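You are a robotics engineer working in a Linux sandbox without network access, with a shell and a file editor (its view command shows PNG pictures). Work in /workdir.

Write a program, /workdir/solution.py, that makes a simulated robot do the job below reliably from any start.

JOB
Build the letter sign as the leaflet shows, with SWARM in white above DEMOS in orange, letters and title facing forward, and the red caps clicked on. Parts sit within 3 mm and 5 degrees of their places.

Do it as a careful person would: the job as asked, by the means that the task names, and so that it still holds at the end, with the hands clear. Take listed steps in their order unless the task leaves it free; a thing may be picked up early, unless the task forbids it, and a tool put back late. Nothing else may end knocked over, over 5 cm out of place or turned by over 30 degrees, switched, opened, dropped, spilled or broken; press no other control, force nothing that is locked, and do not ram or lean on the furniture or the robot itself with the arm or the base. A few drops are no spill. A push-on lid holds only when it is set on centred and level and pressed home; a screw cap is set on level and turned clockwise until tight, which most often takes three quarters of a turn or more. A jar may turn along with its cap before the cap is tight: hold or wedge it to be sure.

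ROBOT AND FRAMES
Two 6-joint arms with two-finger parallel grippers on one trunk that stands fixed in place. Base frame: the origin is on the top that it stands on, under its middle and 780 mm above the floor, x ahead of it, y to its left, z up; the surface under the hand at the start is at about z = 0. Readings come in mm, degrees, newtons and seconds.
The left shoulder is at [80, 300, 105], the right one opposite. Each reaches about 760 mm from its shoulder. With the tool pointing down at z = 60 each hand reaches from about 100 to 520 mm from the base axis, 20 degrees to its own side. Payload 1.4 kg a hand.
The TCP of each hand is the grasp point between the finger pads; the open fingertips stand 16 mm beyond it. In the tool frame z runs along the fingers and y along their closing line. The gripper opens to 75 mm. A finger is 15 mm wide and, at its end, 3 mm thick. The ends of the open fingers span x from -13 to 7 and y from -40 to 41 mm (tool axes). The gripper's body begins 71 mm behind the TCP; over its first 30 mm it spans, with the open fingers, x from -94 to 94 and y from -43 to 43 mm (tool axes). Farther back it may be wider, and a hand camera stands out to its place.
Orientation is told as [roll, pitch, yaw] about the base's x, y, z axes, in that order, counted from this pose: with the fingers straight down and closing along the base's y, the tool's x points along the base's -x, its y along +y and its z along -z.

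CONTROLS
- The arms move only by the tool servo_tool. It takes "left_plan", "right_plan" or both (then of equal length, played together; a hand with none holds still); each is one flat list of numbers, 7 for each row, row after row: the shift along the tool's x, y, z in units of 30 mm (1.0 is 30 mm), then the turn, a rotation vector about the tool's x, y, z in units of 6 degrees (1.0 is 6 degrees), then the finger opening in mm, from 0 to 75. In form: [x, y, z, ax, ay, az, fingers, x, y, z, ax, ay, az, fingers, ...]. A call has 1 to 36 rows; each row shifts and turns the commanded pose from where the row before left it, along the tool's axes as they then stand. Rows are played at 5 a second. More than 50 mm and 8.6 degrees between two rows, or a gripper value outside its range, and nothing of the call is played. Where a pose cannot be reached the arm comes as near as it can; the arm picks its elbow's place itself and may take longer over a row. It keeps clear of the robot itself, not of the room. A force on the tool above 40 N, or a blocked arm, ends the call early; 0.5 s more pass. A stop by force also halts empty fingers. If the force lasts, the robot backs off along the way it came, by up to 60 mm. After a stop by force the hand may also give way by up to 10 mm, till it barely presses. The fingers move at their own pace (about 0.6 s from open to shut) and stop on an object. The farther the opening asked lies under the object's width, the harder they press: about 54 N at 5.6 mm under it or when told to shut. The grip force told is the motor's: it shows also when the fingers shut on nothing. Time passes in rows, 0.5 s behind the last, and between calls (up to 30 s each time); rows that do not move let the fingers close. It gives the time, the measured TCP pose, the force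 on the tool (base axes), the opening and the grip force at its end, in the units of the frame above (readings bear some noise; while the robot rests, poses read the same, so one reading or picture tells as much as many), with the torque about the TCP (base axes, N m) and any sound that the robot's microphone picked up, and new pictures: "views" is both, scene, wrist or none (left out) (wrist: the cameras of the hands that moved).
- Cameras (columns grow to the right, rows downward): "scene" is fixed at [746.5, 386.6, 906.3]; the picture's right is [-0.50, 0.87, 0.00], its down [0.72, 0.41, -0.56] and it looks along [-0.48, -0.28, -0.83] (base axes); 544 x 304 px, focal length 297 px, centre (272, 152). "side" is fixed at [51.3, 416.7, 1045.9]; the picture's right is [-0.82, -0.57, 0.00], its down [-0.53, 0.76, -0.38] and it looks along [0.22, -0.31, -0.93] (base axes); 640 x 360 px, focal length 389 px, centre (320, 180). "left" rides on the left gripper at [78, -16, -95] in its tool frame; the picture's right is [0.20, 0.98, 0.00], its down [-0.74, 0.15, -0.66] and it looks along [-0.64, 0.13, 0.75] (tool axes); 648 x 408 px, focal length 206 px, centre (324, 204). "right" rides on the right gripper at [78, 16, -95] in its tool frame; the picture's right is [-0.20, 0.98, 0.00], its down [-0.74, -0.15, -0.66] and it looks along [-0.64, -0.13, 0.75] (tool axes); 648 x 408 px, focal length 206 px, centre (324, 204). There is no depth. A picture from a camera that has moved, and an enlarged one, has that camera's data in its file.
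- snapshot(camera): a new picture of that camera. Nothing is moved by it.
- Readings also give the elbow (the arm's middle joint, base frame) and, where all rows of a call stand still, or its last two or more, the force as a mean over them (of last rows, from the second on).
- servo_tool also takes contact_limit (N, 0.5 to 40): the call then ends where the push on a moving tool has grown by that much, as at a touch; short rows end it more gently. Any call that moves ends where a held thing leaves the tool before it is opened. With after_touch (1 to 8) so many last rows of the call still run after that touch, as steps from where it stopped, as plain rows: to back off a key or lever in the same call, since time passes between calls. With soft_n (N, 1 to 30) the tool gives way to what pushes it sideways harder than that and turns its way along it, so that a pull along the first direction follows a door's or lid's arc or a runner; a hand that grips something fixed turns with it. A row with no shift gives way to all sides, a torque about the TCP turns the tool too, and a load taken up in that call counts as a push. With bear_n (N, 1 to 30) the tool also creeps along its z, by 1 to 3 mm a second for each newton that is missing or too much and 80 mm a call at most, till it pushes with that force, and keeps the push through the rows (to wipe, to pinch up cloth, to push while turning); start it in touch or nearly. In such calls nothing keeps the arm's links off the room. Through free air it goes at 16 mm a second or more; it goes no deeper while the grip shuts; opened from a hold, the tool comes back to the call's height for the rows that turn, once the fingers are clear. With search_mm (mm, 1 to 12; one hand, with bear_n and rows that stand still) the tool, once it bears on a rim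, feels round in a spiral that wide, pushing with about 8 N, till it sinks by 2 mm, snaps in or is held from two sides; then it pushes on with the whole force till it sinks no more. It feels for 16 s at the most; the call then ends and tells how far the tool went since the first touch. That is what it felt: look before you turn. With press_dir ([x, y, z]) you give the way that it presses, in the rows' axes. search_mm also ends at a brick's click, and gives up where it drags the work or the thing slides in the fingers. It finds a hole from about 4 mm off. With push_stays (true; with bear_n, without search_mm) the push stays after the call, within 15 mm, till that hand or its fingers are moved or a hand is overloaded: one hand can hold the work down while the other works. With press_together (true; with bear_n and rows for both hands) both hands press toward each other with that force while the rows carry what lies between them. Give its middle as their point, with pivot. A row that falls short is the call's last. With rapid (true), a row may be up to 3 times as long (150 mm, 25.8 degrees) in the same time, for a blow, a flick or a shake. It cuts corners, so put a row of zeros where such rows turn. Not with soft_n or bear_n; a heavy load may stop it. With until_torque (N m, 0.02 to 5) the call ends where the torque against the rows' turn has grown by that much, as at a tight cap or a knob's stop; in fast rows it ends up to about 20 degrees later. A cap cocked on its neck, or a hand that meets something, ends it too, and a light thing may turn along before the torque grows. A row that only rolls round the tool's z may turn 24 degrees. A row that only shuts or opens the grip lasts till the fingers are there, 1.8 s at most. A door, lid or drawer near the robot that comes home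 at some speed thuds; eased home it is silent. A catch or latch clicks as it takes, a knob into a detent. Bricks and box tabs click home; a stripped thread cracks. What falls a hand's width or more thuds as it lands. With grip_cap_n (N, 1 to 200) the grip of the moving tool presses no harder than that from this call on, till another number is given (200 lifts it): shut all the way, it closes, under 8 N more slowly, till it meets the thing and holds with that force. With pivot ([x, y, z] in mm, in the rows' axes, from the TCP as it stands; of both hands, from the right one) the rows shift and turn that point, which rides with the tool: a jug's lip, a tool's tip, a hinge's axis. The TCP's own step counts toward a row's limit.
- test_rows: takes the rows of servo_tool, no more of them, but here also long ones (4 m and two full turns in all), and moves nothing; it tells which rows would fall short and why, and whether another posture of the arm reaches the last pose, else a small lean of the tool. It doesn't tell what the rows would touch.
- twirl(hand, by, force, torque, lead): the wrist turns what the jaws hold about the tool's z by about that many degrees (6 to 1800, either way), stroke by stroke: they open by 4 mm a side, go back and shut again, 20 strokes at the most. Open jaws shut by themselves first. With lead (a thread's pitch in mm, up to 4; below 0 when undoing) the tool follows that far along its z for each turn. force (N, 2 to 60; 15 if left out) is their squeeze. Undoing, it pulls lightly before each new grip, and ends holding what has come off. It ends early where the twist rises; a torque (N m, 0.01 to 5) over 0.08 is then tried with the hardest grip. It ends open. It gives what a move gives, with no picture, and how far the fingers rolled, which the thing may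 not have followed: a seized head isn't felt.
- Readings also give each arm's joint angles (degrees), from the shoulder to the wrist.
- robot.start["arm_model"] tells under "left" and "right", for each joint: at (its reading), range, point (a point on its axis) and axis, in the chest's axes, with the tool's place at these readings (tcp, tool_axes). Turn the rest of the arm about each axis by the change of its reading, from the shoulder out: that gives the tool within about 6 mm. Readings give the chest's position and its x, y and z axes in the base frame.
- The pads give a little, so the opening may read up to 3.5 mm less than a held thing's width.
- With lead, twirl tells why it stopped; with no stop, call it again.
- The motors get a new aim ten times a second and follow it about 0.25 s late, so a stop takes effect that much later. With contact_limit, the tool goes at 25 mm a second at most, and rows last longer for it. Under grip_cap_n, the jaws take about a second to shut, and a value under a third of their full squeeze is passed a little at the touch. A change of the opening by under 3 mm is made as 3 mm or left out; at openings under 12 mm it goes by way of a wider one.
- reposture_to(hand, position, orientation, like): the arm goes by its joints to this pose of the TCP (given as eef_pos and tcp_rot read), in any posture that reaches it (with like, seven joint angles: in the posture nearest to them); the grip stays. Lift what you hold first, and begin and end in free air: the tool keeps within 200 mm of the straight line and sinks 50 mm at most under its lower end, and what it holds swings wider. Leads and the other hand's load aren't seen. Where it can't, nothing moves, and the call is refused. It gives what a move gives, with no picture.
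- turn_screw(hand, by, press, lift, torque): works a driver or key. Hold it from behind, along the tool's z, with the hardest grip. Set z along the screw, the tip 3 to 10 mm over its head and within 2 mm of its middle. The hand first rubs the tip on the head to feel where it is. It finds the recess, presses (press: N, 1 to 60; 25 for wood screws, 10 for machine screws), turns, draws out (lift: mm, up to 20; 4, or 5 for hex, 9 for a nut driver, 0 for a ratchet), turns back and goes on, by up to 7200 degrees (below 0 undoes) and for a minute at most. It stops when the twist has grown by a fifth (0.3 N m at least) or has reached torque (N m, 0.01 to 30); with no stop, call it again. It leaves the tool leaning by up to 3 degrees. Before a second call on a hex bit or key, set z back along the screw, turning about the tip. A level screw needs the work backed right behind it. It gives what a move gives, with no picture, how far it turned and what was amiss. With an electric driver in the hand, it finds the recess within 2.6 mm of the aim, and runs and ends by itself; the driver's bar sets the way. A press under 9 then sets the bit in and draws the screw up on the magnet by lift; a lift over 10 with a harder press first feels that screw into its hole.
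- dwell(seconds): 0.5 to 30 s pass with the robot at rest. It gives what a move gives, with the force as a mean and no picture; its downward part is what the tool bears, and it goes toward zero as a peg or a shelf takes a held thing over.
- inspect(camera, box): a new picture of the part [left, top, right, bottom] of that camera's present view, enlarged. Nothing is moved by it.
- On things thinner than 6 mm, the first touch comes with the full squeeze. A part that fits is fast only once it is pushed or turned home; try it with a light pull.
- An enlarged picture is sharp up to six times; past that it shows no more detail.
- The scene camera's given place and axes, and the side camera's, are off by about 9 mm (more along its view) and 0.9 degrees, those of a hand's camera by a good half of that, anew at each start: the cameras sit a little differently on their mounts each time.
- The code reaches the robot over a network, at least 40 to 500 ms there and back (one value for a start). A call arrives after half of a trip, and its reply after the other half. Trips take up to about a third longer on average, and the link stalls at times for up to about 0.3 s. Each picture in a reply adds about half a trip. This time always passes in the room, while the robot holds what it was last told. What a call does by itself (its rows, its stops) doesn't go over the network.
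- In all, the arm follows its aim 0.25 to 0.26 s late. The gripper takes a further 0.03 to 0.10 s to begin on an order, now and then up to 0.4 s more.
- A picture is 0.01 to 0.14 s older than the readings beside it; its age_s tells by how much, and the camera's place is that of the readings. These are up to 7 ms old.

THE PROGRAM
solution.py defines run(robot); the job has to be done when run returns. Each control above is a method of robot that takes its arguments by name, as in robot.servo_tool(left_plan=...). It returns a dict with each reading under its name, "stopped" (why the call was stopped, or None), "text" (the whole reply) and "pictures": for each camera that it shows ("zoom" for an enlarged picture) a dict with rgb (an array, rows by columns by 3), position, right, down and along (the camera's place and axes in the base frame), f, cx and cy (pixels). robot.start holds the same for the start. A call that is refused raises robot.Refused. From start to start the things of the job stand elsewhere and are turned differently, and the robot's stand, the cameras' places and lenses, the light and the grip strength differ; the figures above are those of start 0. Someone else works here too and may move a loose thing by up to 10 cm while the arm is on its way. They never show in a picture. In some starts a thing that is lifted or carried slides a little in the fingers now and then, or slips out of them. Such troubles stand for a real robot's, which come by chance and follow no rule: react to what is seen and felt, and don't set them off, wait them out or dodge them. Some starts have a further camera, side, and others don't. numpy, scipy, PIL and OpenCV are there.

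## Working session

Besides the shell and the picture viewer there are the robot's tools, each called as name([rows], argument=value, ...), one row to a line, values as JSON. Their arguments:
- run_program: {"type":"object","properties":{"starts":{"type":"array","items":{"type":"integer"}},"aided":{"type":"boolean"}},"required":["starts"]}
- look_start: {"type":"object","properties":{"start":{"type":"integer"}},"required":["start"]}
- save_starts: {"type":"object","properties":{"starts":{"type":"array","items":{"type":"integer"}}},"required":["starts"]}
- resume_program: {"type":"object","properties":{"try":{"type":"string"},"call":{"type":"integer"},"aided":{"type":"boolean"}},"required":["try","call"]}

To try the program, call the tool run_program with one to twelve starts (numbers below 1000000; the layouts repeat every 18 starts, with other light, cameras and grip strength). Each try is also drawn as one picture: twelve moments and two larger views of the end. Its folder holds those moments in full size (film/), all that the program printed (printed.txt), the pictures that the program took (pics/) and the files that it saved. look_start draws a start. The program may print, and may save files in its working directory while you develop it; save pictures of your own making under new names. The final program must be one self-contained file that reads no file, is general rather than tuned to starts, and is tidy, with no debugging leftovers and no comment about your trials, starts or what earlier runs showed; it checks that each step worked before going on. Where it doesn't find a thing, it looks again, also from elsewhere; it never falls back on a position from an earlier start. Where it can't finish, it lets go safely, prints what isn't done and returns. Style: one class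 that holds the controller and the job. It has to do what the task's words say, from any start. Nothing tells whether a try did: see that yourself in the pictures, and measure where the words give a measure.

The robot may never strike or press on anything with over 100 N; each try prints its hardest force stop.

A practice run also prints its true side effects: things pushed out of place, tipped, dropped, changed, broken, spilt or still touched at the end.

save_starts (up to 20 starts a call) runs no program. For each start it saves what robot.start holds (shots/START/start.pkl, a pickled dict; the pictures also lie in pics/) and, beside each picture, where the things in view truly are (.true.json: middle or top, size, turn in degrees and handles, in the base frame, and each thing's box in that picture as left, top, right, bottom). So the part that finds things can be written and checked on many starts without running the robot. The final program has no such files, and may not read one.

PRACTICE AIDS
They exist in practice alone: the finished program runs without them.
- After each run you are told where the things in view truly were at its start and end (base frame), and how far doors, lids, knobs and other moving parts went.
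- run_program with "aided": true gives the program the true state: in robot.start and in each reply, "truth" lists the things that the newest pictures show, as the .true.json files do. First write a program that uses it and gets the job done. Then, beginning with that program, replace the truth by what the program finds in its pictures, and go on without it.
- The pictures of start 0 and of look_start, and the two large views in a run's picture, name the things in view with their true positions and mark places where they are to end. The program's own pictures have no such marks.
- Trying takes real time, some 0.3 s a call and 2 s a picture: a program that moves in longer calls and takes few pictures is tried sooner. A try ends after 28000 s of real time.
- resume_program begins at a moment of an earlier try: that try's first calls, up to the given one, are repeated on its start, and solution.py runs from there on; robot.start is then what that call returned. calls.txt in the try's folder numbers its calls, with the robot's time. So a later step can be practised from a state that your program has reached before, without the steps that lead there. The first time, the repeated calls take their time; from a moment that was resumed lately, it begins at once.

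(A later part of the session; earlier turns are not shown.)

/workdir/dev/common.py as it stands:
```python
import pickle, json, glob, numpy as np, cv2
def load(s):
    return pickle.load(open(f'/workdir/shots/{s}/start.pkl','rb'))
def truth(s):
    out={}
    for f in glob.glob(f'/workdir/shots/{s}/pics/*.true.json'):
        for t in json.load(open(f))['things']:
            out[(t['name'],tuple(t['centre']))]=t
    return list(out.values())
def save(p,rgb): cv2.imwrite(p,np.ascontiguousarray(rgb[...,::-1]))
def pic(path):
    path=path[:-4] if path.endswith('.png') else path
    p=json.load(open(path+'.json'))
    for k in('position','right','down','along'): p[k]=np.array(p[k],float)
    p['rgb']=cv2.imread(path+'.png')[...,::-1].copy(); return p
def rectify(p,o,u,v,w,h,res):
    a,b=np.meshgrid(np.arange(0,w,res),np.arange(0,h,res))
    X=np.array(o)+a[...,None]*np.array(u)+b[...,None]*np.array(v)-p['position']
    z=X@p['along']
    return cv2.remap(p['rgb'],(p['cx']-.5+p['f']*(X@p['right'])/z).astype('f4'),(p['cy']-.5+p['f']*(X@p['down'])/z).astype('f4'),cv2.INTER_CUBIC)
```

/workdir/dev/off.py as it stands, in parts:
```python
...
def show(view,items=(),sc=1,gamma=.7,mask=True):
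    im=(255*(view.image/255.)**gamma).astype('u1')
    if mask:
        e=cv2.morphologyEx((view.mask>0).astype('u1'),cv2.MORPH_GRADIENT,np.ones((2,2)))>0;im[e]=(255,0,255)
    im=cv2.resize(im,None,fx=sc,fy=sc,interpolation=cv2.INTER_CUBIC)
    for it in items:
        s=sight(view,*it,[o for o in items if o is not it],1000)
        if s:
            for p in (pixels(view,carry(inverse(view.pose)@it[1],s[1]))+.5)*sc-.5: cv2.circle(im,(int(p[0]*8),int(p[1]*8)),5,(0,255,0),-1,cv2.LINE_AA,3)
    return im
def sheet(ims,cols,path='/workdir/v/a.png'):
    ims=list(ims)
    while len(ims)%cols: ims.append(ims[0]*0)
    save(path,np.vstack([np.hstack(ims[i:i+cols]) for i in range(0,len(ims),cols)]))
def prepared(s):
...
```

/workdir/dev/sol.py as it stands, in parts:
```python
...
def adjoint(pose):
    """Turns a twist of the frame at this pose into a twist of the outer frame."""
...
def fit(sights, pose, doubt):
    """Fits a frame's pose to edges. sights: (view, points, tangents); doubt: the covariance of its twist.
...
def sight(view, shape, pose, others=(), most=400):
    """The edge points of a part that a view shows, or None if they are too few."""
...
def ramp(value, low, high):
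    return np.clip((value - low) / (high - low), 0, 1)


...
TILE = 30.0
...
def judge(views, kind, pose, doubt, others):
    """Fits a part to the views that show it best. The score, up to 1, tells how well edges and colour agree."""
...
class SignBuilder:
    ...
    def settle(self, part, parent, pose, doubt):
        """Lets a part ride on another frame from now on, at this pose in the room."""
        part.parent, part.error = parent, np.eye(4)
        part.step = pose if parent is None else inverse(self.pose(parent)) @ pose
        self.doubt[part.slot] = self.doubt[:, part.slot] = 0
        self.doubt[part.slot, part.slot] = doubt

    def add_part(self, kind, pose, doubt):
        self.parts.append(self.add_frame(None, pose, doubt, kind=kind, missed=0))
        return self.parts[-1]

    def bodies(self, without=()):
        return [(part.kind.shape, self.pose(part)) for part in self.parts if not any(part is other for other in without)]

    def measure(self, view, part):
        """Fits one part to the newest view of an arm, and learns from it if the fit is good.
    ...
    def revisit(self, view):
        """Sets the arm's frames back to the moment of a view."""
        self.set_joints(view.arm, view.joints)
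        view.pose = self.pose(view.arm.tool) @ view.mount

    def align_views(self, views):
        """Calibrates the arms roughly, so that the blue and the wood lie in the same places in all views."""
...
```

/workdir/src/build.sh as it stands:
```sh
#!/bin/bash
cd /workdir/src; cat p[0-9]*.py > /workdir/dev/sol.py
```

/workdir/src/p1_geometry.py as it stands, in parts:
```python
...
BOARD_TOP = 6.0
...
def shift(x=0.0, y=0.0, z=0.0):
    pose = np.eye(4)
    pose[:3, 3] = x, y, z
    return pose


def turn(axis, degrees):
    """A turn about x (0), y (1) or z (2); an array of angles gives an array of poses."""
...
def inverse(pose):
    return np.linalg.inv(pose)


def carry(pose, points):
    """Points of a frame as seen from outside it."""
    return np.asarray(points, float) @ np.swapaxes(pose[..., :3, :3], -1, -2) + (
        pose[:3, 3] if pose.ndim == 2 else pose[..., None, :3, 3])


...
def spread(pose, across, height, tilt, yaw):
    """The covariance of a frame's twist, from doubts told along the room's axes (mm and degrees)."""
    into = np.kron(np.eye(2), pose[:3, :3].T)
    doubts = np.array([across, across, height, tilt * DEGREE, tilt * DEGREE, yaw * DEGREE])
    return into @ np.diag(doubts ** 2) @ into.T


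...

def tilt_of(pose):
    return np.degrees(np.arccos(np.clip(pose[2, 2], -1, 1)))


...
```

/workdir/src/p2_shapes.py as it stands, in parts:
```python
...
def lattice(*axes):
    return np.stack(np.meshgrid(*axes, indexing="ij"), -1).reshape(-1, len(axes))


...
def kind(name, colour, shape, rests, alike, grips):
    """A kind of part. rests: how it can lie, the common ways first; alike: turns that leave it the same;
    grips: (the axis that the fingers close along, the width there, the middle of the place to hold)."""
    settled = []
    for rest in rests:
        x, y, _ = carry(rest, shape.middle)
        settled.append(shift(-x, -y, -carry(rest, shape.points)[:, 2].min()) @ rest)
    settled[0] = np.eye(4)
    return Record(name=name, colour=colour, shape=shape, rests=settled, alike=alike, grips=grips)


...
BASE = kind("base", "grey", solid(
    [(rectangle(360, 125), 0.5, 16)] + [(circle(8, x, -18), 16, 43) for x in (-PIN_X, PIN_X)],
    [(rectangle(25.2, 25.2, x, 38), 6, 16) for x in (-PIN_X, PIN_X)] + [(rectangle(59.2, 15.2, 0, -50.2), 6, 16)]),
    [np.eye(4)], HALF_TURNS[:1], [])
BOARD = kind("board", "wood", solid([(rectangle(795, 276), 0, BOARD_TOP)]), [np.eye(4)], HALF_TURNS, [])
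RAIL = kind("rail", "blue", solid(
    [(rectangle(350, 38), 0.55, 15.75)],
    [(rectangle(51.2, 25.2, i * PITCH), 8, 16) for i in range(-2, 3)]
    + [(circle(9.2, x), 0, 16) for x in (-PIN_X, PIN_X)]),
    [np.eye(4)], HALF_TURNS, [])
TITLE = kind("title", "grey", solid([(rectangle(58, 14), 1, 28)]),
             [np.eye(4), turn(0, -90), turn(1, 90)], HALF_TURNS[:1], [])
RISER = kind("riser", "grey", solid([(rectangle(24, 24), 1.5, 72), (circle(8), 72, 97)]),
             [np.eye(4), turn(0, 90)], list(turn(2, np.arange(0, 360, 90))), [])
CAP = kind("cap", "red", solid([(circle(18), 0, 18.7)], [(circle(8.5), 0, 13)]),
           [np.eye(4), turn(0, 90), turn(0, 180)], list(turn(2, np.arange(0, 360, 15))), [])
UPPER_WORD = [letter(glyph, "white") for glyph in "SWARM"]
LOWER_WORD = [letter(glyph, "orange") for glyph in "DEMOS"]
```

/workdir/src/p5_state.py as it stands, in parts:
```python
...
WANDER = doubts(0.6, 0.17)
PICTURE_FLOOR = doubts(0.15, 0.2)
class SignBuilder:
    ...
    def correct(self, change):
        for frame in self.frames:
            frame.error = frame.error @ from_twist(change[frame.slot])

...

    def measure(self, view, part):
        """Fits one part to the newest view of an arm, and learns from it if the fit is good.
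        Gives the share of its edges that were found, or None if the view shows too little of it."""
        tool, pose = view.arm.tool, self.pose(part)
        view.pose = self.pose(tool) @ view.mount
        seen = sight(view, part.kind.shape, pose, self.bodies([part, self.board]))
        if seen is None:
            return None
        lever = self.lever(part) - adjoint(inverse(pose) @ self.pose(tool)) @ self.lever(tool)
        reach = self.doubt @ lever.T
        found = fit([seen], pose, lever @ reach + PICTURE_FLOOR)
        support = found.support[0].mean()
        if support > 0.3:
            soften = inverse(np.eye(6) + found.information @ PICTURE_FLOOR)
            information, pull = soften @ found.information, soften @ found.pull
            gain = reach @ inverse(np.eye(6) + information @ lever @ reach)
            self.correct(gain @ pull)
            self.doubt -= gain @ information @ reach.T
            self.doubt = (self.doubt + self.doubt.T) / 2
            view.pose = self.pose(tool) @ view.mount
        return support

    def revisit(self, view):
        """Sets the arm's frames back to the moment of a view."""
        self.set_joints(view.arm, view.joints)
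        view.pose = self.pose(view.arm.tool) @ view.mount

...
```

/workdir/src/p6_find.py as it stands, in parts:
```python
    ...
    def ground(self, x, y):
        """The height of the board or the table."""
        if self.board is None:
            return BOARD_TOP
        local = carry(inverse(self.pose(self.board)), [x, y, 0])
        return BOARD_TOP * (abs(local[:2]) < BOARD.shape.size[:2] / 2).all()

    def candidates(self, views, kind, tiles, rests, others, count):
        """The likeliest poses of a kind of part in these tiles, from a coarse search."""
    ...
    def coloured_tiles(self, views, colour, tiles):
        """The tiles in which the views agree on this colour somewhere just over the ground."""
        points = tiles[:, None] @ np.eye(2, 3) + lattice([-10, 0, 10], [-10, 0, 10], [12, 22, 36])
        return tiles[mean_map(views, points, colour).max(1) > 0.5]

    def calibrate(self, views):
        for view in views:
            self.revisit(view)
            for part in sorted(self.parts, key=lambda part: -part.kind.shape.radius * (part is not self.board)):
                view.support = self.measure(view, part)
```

View /workdir/v/a.png

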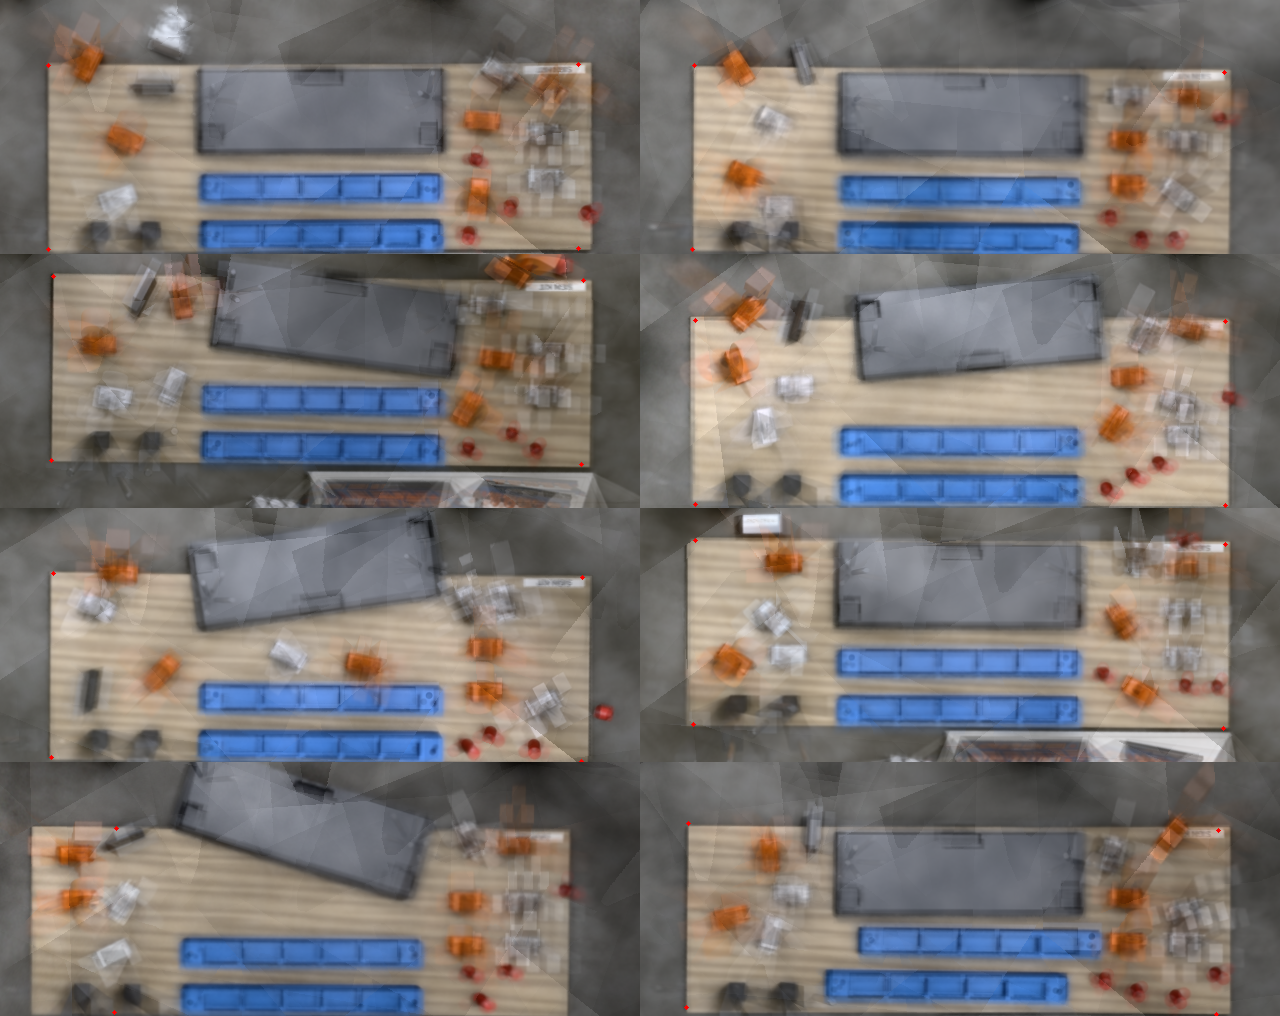

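```bash
cd /workdir/src; sed -i 's/rectangle(795, 276)/rectangle(808, 277)/' p2_shapes.py; python3 - <<'EOF'
p='p6_find.py';s=open(p).read()
s=s[:s.index("    def calibrate")]
s+='''    def resting_doubt(self, kind, pose, across, yaw):
        """The doubt about a part that lies loose. On the board's edge it may lean."""
        middle = carry(pose, kind.shape.middle)[:2]
        reach = kind.shape.size[:2] / 2 + 4 if kind.shape.radius > 100 else [kind.shape.radius] * 2
        corners = carry(pose, lattice([-1, 1], [-1, 1], [0]) * [*reach, 0])[:, :2] if kind.shape.radius > 100 else (
            middle + lattice([-1, 1], [-1, 1]) * reach)
        if kind in (RAIL, BOARD) or len({self.ground(*corner) for corner in corners}) == 1:
            return spread(pose, across, 0.5, 30 / kind.shape.radius, yaw)
        return spread(pose, across, 3, 250 / kind.shape.radius, yaw)

    def crowded(self, kind, pose):
        """Whether a part at this pose would lie in one that is known."""
        core = carry(pose, kind.shape.core[::len(kind.shape.core) // 100 + 1])
        return kind is not BOARD and any(
            (abs(carry(inverse(there), core) - shape.middle) < shape.size / 2).all(1).mean() > 0.1
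            for shape, there in self.bodies([self.board]))

    def seek(self, views, wanted, tiles, rests=3, least=0.3):
        """Finds as many as it can of the wanted parts, the plainest first, and gives them."""
        others, finds, wanted, added = self.bodies([self.board]), [], list(wanted), []
        for kind in {kind.name: kind for kind in wanted}.values():
            for pose in self.candidates(views, kind, tiles, rests, others, 5 + 3 * len(wanted)):
                if not self.crowded(kind, pose):
                    finds.append(judge(views, kind, pose, self.resting_doubt(kind, pose, 3, 200 / kind.shape.radius), others))
        self.finds = finds
        for find in sorted(finds, key=lambda find: -find.score):
            if find.score > least and any(find.kind is kind for kind in wanted) and not self.crowded(find.kind, find.pose):
                del wanted[[kind is find.kind for kind in wanted].index(True)]
                added.append(self.add_part(find.kind, find.pose, self.resting_doubt(find.kind, find.pose, 2, 100 / find.kind.shape.radius)))
                added[-1].score = find.score
        return added

    def calibrate(self, views):
        for view in views:
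            self.revisit(view)
            view.support = [self.measure(view, part) for part in sorted(self.parts, key=lambda part: -part.kind.shape.radius * (part is not self.board))]

    def find_all(self, views):
        self.align_views(views)
        tiles = lattice(np.arange(120, 510, TILE), np.arange(-450, 660, TILE))
        rails = self.seek(views, [RAIL] * 2, self.coloured_tiles(views, "blue", tiles), least=0.2)
        for rail in rails:
            flat = shift(*self.pose(rail)[:2, 3], BOARD_TOP) @ turn(2, yaw_of(self.pose(rail)))
            self.settle(rail, None, flat, spread(flat, 3, 0.05, 0.03, 1))
        self.calibrate(views)
        middle = np.mean([self.pose(rail)[:2, 3] for rail in rails], 0)
        self.board, = self.seek(views, [BOARD], tiles[(abs(tiles - middle + [85, 0]) < [50, 80]).all(1)], least=0.1)
        self.seek(views, [BASE], tiles[(abs(tiles - middle + [140, 0]) < [150, 170]).all(1)], least=0.1)
        self.calibrate(views)
        local = carry(inverse(self.pose(self.board)), tiles @ np.eye(2, 3))
        tiles = tiles[(abs(local[:, 0]) < 490) & (tiles[:, 0] < self.pose(self.board)[0, 3] + 150)]
        for wanted in (LOWER_WORD, [CAP] * 4, UPPER_WORD, [RISER, RISER, TITLE]):
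            self.seek(views, wanted, self.coloured_tiles(views, wanted[0].colour, tiles))
        self.calibrate(views)

'''
open(p,'w').write(s)
p='p1_geometry.py';s=open(p).read()
s=s.replace("def tilt_of(pose):","def yaw_of(pose):\n    return np.degrees(np.arctan2(pose[1, 0], pose[0, 0]))\n\n\ndef tilt_of(pose):")
open(p,'w').write(s)
p='p2_shapes.py';s=open(p).read()
s=s.replace("    return Record(name=name,","    return Record(name=name,")
open(p,'w').write(s)
EOF
./build.sh; cd ../dev; cat >> off.py <<'EOF'
def true_parts(s):
    out=[]
    for t in truth(s):
        n=t['name'];out.append((n.split()[-1].upper() if n.startswith('sign letter') else {'sign base':'base','title block':'title','letter rail':'rail','square riser':'riser'}[n],np.array(t['centre'],float),t.get('yaw'),t.get('tilt',0)))
    return out
def compare(B,s,T=None):
    T=T or true_parts(s);P=[p for p in B.parts if p is not B.board]
    C=np.array([carry(B.pose(p),[0,0,{'base':22,'rail':8,'title':14,'riser':49,'cap':10}.get(p.kind.name,26)]) for p in P]);N=[p.kind.name.split()[-1] for p in P]
    X=np.eye(4)
    for lim in (25,8,4):
        pr=[(c,t[1]) for c,n in zip(C,N) for t in T if t[0]==n and np.linalg.norm(carry(X,c)-t[1])<lim]
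        a,b=map(np.array,zip(*pr));u,v=a-a.mean(0),b-b.mean(0);th=np.degrees(np.arctan2((u[:,0]*v[:,1]-u[:,1]*v[:,0]).sum(),(u*v)[:,:2].sum()))
        X=shift(*b.mean(0)[:2])@turn(2,th)@shift(*-a.mean(0)[:2])
    C=carry(X,C);bad=[];errs=[];used=set();sc=[]
    for t in T:
        d=np.linalg.norm(C-t[1],axis=1);i=d.argmin();p=P[i];po=X@B.pose(p)
        if d[i]>12: bad.append(f'MISS {t[0]}@{t[1][:2].round()}');continue
        used.add(i);m=360/len(p.kind.alike);dy=(yaw_of(po)-t[2]+m/2)%m-m/2;sc.append(p.score)
        if N[i]!=t[0]: bad.append(f'{t[0]}->{N[i]}({p.score:.2f})')
        elif abs(dy)>4 and t[3]<40 or d[i]>3 or abs(tilt_of(po)-t[3])>5: bad.append(f'{t[0]} d{d[i]:.1f} yaw{dy:.0f} tilt{tilt_of(po):.0f}/{t[3]}({p.score:.2f})')
        else: errs.append(d[i])
    bad+=[f'FALSE {N[i]}@{C[i].round()}({P[i].score:.2f})' for i in range(len(P)) if i not in used and N[i]!='cap']
    caps=' '.join(f'{p.score:.2f}'+('' if tilt_of(B.pose(p))<20 else f'/{tilt_of(B.pose(p)):.0f}') for p in P if p.kind is CAP)
    return f'err {np.mean(errs):.1f} max {np.max(errs):.1f} low {min(sc):.2f} caps {caps} '+'; '.join(bad)
EOF
cat > t6.py <<'EOF'
from off import *
for s in map(int,sys.argv[1:]):
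    B,V=prepared(s);t=time.time();B.find_all(V)
    print(s,f'{time.time()-t:.0f}s',compare(B,s),flush=True)
    for v in V: B.revisit(v)
    sheet([show(v,B.bodies(),mask=False)[:290] for v in V],4,f'/workdir/v/s{s}.png')
EOF
export OMP_NUM_THREADS=1 OPENBLAS_NUM_THREADS=1; python3 t6.py 0 1 2 3 4 5 6 7 8 > /tmp/a.txt 2>&1 & python3 t6.py 9 10 11 12 13 14 15 16 17 > /tmp/b.txt 2>&1; wait; cat /tmp/a.txt /tmp/b.txt
```

```text
0 61s err 2.3 max 2.7 low 0.32 caps 0.62 0.53 0.53 title d5.0 yaw-179 tilt1/0(0.43); riser d6.0 yaw0 tilt1/0(0.37); MISS riser@[ 457. -193.]; MISS S@[168. -85.]; A d5.9 yaw-0 tilt0/0(0.32); E d8.2 yaw1 tilt1/0(0.33); O d4.7 yaw-1 tilt0/0(0.37)
1 65s err 0.7 max 1.5 low 0.32 caps 0.52 0.51 0.45 0.32/179 
2 61s err 1.8 max 3.0 low 0.31 caps 0.51 0.41 0.40 0.33 title d2.7 yaw-179 tilt1/0(0.39); riser d3.4 yaw-0 tilt1/0(0.34); MISS S@[ 312. -163.]; W d3.4 yaw0 tilt1/0(0.37); MISS R@[225. 315.]; M d3.8 yaw0 tilt1/0(0.43); D d3.0 yaw-0 tilt1/0(0.38); MISS E@[ 388. -144.]; O d3.5 yaw0 tilt1/0(0.38); MISS S@[421. 332.]
3 52s err 1.2 max 2.7 low 0.31 caps 0.64 0.61 0.57 0.54 title d3.5 yaw0 tilt1/0(0.45); MISS riser@[ 457. -243.]; MISS A@[ 340. -218.]; MISS E@[ 252. -253.]; MISS O@[ 401. -245.]
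4 61s err 0.8 max 2.4 low 0.32 caps 0.69 0.63 0.60 0.57 title d1.4 yaw180 tilt0/0(0.36); MISS E@[ 231. -104.]
5 49s err 1.6 max 2.9 low 0.32 caps 0.51 0.47 0.40 0.38/91 title d1.8 yaw179 tilt1/0(0.35); rail d5.8 yaw-0 tilt0/0(0.54); MISS S@[ 335. -176.]; S d1.4 yaw180 tilt0/0(0.38)
6 59s err 1.2 max 3.0 low 0.32 caps 0.65 0.60 0.36/178 title d4.3 yaw1 tilt1/0(0.48); MISS rail@[463. -18.]; riser d3.4 yaw0 tilt1/0(0.46); riser d3.7 yaw-0 tilt1/0(0.35); MISS E@[ 203. -334.]; O d4.7 yaw0 tilt1/0(0.37); FALSE rail@[456.  37.  14.](0.32)
7 62s err 1.4 max 2.9 low 0.31 caps 0.71 0.67 0.60 0.48 title d2.6 yaw-179 tilt1/0(0.31); riser d3.2 yaw-0 tilt1/0(0.40); MISS S@[ 367. -159.]; E d3.4 yaw0 tilt1/0(0.43); MISS O@[ 390. -254.]
8 55s err 1.9 max 3.0 low 0.33 caps 0.72 0.61 0.45/179 0.37/91 title d2.8 yaw180 tilt1/0(0.48); MISS S@[ 307. -225.]
9 61s err 0.6 max 1.3 low 0.31 caps 0.61 0.45 0.34/88 0.31/89 riser d11.1 yaw-1 tilt1/0(0.35); riser d9.9 yaw2 tilt1/0(0.36); MISS S@[ 262. -247.]; E d4.5 yaw-0 tilt0/0(0.31); MISS O@[ 359. -151.]; S d0.6 yaw-180 tilt0/0(0.42)
10 57s err 0.7 max 1.4 low 0.31 caps 0.63 0.61 0.56 0.50 title d0.6 yaw-180 tilt0/0(0.68); MISS M@[382. 312.]; FALSE M@[ 359. -411.   24.](0.58)
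11 58s err 2.7 max 2.9 low 0.32 caps 0.53 0.50 0.35 MISS title@[ 142. -260.]; rail d3.3 yaw0 tilt0/0(0.48); riser d4.2 yaw-1 tilt2/0(0.36); MISS riser@[ 407. -293.]; MISS S@[ 280. -241.]; MISS A@[ 332. -218.]; MISS R@[188. 292.]; MISS D@[384. 299.]; E d7.7 yaw-0 tilt1/0(0.35); MISS O@[ 342. -299.]; MISS S@[283. 271.]; FALSE riser@[459. 119.  12.](0.37); FALSE title@[435.   9.   4.](0.32)
12 57s err 2.6 max 2.7 low 0.33 caps 0.58 0.40/179 0.33/179 base d3.4 yaw0 tilt0/0(0.44); title d3.4 yaw-180 tilt1/0(0.44); rail d4.0 yaw0 tilt0/0(0.41); rail d4.8 yaw-0 tilt0/0(0.40); riser d4.1 yaw1 tilt1/0(0.40); MISS riser@[ 457. -343.]; MISS W@[317. 312.]; A d3.0 yaw0 tilt0/0(0.37); MISS R@[167. 302.]; M d4.5 yaw-0 tilt0/0(0.41); D d3.2 yaw0 tilt0/0(0.40); MISS M@[252. 312.]; O d3.4 yaw1 tilt0/0(0.36); S d4.4 yaw-2 tilt1/0(0.33); FALSE riser@[491.  81.   7.](0.40)
13 59s err 0.9 max 2.0 low 0.33 caps 0.67 0.66 0.62 rail d7.0 yaw-0 tilt0/0(0.38); riser d7.4 yaw1 tilt2/0(0.42); riser d7.3 yaw-0 tilt1/0(0.34); MISS S@[ 316. -317.]; E d7.5 yaw1 tilt1/0(0.35)
14 57s err 0.9 max 2.3 low 0.32 caps 0.65 0.61 0.57 0.54 title d1.2 yaw-180 tilt2/0(0.53); riser d3.7 yaw0 tilt1/0(0.43); MISS S@[ 355. -139.]; A d5.8 yaw-0 tilt0/0(0.32); E d1.6 yaw-180 tilt3/0(0.33); MISS O@[ 249. -185.]
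15 55s err 0.6 max 2.8 low 0.31 caps 0.59 0.54 0.39 0.37/178 title d5.2 yaw0 tilt1/0(0.34); MISS rail@[463. -18.]; MISS riser@[ 457. -343.]; MISS S@[ 320. -282.]; MISS A@[ 398. -298.]; E d6.4 yaw-0 tilt1/0(0.34); MISS O@[ 317. -348.]; FALSE rail@[463.  41.  14.](0.27)
16 56s err 0.8 max 1.4 low 0.33 caps 0.41 0.39 0.31 title d1.3 yaw180 tilt4/0(0.35); S->R(0.35); W d8.7 yaw-0 tilt1/0(0.37); MISS R@[254. 406.]; M d8.7 yaw0 tilt1/0(0.35); D d8.4 yaw-0 tilt0/0(0.41); M d8.2 yaw0 tilt1/0(0.36); S d8.6 yaw0 tilt0/0(0.33); FALSE S@[218. 567.  33.](0.30)
17 57s err 0.8 max 1.5 low 0.30 caps 0.46 0.41 0.39 title d5.5 yaw180 tilt1/0(0.44); riser d3.5 yaw0 tilt1/0(0.36); riser d7.3 yaw1 tilt0/0(0.30); MISS S@[ 338. -216.]; MISS W@[317. 362.]; MISS A@[ 433. -177.]; MISS M@[382. 362.]; D d8.4 yaw-1 tilt1/0(0.37); M d11.2 yaw0 tilt11/12(0.31); O d4.6 yaw0 tilt0/0(0.32); MISS S@[382. 277.]; FALSE W@[317. 376.  31.](0.36); FALSE M@[382. 376.  31.](0.35)
```

```bash
cd /workdir/dev; python3 -c "
import cv2
im=cv2.imread('../v/s0.png');cv2.imwrite('../v/a.png',np.vstack([im[290:580,:1296],im[580:870,1296:],im[870:,:1296]])) if (np:=__import__('numpy')) else 0"
```

```text
(no output)
```

View /workdir/v/a.png

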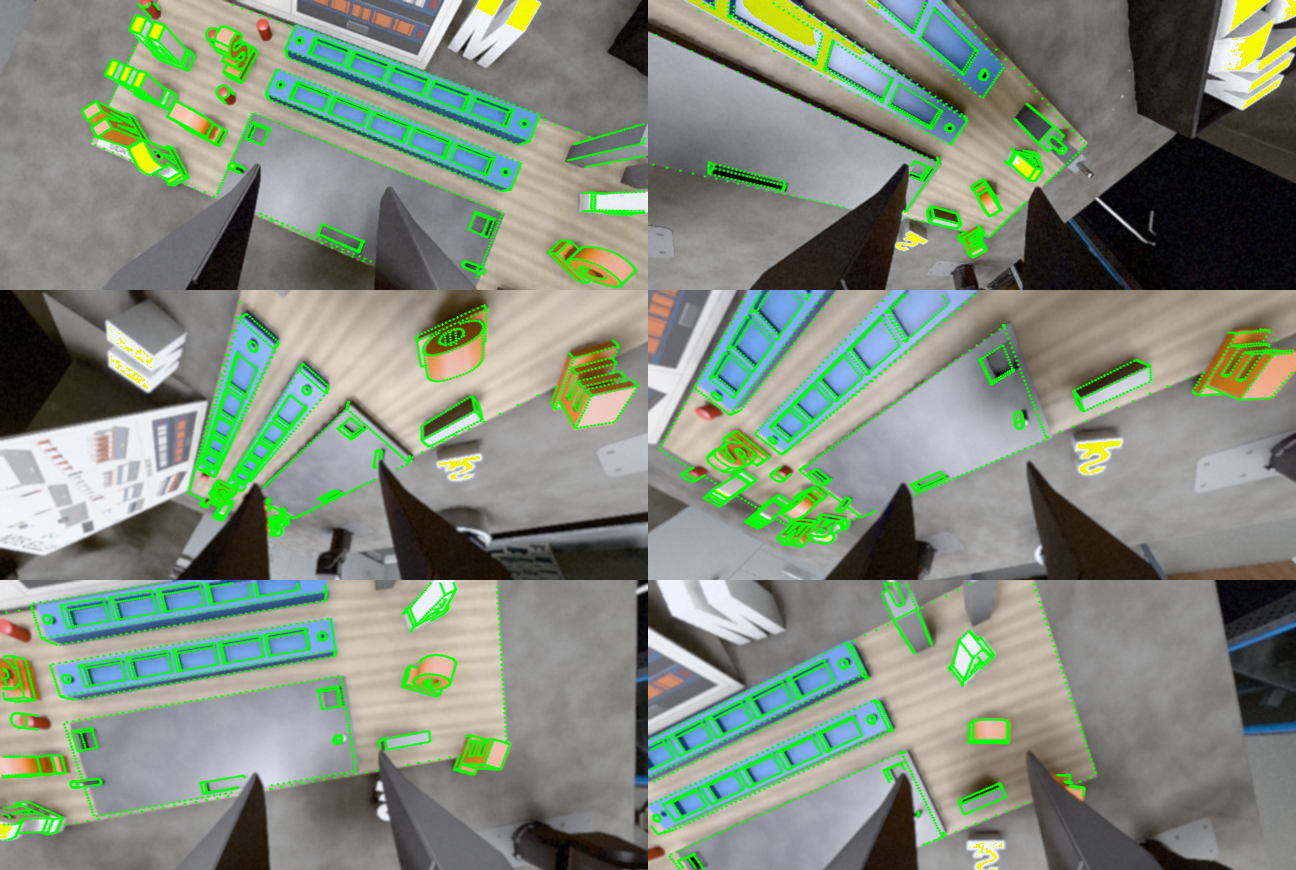

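```bash
cd /workdir/src; python3 - <<'EOF'
p='p5_state.py';s=open(p).read()
a=s.index("    def measure(self");b=s.index("    def revisit")
s=s[:a]+'''    def measure(self, view, part, slack):
        """Fits one part to a view; None if the view shows too little of it. slack: more doubt about the tool."""
        tool, pose = view.arm.tool, self.pose(part)
        seen = sight(view, part.kind.shape, pose, self.bodies([part, self.board]))
        if seen is None:
            return None
        onto = adjoint(inverse(pose) @ self.pose(tool))
        lever, floor = self.lever(part) - onto @ self.lever(tool), PICTURE_FLOOR + onto @ slack @ onto.T
        found = fit([seen], pose, lever @ self.doubt @ lever.T + floor)
        soften = inverse(np.eye(6) + found.information @ floor)
        return Record(part=part, lever=lever, twist=found.twist, support=found.support[0].mean(), points=len(seen[1]),
                      information=soften @ found.information, pull=soften @ found.pull, weight=1.0)

    def fuse(self, measures):
        """Learns from the measures that agree with each other."""
        if not measures:
            return
        levers, informations = (np.array([getattr(m, name) for m in measures]) for name in ("lever", "information"))
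        twists, pulls = np.array([m.twist for m in measures]), np.array([m.pull for m in measures])
        weights = trust = ramp(np.array([m.support for m in measures]), 0.25, 0.5)
        for patience in (400, 100, 30, 15, 15):
            information = np.vstack(levers).T @ np.vstack(informations * weights[:, None, None] @ levers)
            doubt = np.linalg.solve(np.eye(len(self.doubt)) + self.doubt @ information, self.doubt)
            change = doubt @ np.vstack(levers).T @ (pulls * weights[:, None]).ravel()
            left = twists - levers @ change
            weights = trust / (1 + np.einsum("mi,mij,mj->m", left, informations, left) / patience) ** 2
        self.correct(change)
        self.doubt = (doubt + doubt.T) / 2
        for measure, weight in zip(measures, weights):
            measure.weight = weight

    def study(self, view, parts):
        """Learns from one view, and sets its pose."""
        self.revisit(view)
        measures = [m for m in (self.measure(view, part, np.zeros((6, 6))) for part in parts) if m]
        self.fuse(measures)
        self.revisit(view)
        return measures

    def calibrate(self, views, rounds):
        """Learns from many views at once. Each round starts from the last one's poses, but doubts them anew."""
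        start = self.doubt
        for _ in range(rounds):
            self.doubt, measures = 0.9 * self.doubt + 0.1 * start, []
            for view in views:
                self.revisit(view)
                for part in self.parts:
                    measures.append(self.measure(view, part, WANDER))
                    if measures[-1]:
                        measures[-1].lever[:, view.arm.tool.slot] = 0
            self.doubt = start
            self.fuse([m for m in measures if m])
            self.last = [m for m in measures if m]

'''+s[b:]
s=s.replace('''        start = self.doubt
        for _ in range(rounds):
            self.doubt, measures = 0.9 * self.doubt + 0.1 * start, []
''','''        start = self.doubt.copy()
        for _ in range(rounds):
            self.doubt, measures = 0.85 * self.doubt + 0.15 * start, []
''').replace("            self.doubt = start\n","            self.doubt = start.copy()\n")
open(p,'w').write(s)
p='p6_find.py';s=open(p).read()
a=s.index("    def calibrate");b=s.index("    def find_all")
s=s[:a]+s[b:]
s=s.replace('''        self.calibrate(views)
        middle''','''        doubt = self.doubt.copy()
        self.calibrate(views, 1)
        self.doubt = doubt
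        for view in views:
            self.revisit(view)
        middle''').replace('''        self.calibrate(views)
        local''','''        self.calibrate(views, 3)
        for view in views:
            view.found = self.study(view, self.parts)
        if not small: return
        local''').replace("        self.calibrate(views)\n","        self.calibrate(views, 1)\n").replace("def find_all(self, views)","def find_all(self, views, small=True)")
open(p,'w').write(s)
EOF
./build.sh; cd ../dev; sed -i 's/im=(255\*(view.image\/255.)\*\*gamma)/im=(255*(view.image.clip(0,255)\/255.)**gamma)/' off.py; cat > t7.py <<'EOF'
from off import *
for s in map(int,sys.argv[1:]):
    B,V=prepared(s);t=time.time();B.find_all(V,False)
    T=[t for t in true_parts(s) if t[0] in('base','rail')]
    print(s,f'{time.time()-t:.0f}s',compare(B,s,T),'w %.2f'%np.mean([m.weight for m in B.last]),[f'{np.mean([m.support for m in B.last if m.part is p]):.2f}' for p in B.parts],' '.join('%.0f'%(100*np.average([m.support for m in v.found]+[0],weights=[m.points for m in v.found]+[1])) for v in V),flush=True)
    sheet([show(v,B.bodies(),mask=False)[:290] for v in V],4,f'/workdir/v/s{s}.png')
EOF
cat > par.sh <<'EOF'
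#!/bin/bash
export OMP_NUM_THREADS=1 OPENBLAS_NUM_THREADS=1
cd /workdir/src; ./build.sh; cd ../dev
python3 $1 0 1 2 3 4 5 6 7 8 > /tmp/a.txt 2>&1 & python3 $1 9 10 11 12 13 14 15 16 17 > /tmp/b.txt 2>&1; wait; cat /tmp/a.txt /tmp/b.txt
EOF
chmod +x par.sh; ./par.sh t7.py
```

```text
0 13s err 0.4 max 0.9 low 0.44 caps   w 0.76 ['0.64', '0.64', '0.63', '0.62'] 66 73 50 72 71 72 69 72 48 36 51 60 62 60 52 55
1 14s err 0.4 max 0.8 low 0.33 caps   w 0.80 ['0.59', '0.60', '0.61', '0.60'] 54 60 62 58 62 64 60 57 50 49 67 63 69 65 55 59
2 15s err 0.5 max 1.3 low 0.41 caps   w 0.80 ['0.67', '0.63', '0.61', '0.60'] 60 66 83 64 64 61 61 41 52 47 65 70 70 71 65 64
3 13s err 0.3 max 0.7 low 0.42 caps   w 0.76 ['0.62', '0.62', '0.62', '0.58'] 60 67 84 68 70 70 65 54 48 37 57 62 64 61 55 56
4 14s err 0.4 max 0.9 low 0.42 caps   w 0.80 ['0.68', '0.69', '0.57', '0.64'] 59 71 68 65 65 68 66 65 55 48 64 71 73 74 66 60
5 14s err 0.3 max 0.5 low 0.51 caps   w 0.81 ['0.69', '0.70', '0.67', '0.66'] 60 69 70 69 68 68 68 63 58 56 70 73 74 74 75 67
6 16s err 0.4 max 0.6 low 0.53 caps  MISS rail@[463. -18.]; FALSE rail@[463.  40.  14.](0.32) w 0.76 ['0.66', '0.44', '0.62', '0.65'] 54 68 75 66 65 64 57 63 47 49 60 59 56 63 64 62
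7 12s err 0.2 max 0.4 low 0.42 caps   w 0.82 ['0.68', '0.67', '0.64', '0.65'] 65 69 82 71 70 69 63 68 59 51 64 66 70 66 67 66
8 13s err 0.3 max 0.4 low 0.41 caps   w 0.82 ['0.69', '0.69', '0.66', '0.67'] 68 74 89 71 71 65 61 60 59 54 70 73 72 72 68 73
9 12s err 1.0 max 2.2 low 0.40 caps   w 0.78 ['0.62', '0.66', '0.65', '0.59'] 69 72 87 71 73 69 66 42 47 39 56 64 60 62 56 55
10 14s err 0.2 max 0.4 low 0.44 caps   w 0.82 ['0.65', '0.69', '0.66', '0.59'] 57 58 91 67 70 62 57 51 53 53 70 67 71 67 65 69
11 14s err 0.2 max 0.3 low 0.48 caps   w 0.81 ['0.68', '0.63', '0.65', '0.61'] 62 66 86 69 66 62 63 66 55 48 58 66 62 63 65 64
12 15s err 0.2 max 0.5 low 0.40 caps   w 0.77 ['0.60', '0.64', '0.62', '0.56'] 42 49 78 59 58 55 48 47 61 53 67 65 67 70 64 69
13 14s err 0.2 max 0.4 low 0.38 caps   w 0.79 ['0.64', '0.65', '0.65', '0.61'] 53 60 94 65 66 63 56 44 57 53 68 69 66 71 67 69
14 15s err 0.4 max 0.7 low 0.42 caps   w 0.80 ['0.64', '0.62', '0.62', '0.59'] 57 64 81 64 66 68 62 58 52 44 63 65 68 65 62 62
15 14s err 0.6 max 0.8 low 0.36 caps  MISS rail@[463. -18.]; FALSE rail@[463.  40.  14.](0.27) w 0.70 ['0.61', '0.41', '0.41', '0.56'] 46 63 57 56 56 56 48 51 44 41 52 54 52 58 57 55
16 14s err 0.3 max 0.6 low 0.46 caps   w 0.80 ['0.66', '0.68', '0.63', '0.62'] 61 69 60 63 67 68 67 64 56 46 61 69 71 71 65 64
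17 14s err 0.3 max 0.7 low 0.36 caps   w 0.75 ['0.62', '0.55', '0.64', '0.55'] 47 59 83 62 64 60 56 47 54 42 59 62 66 62 58 61
```

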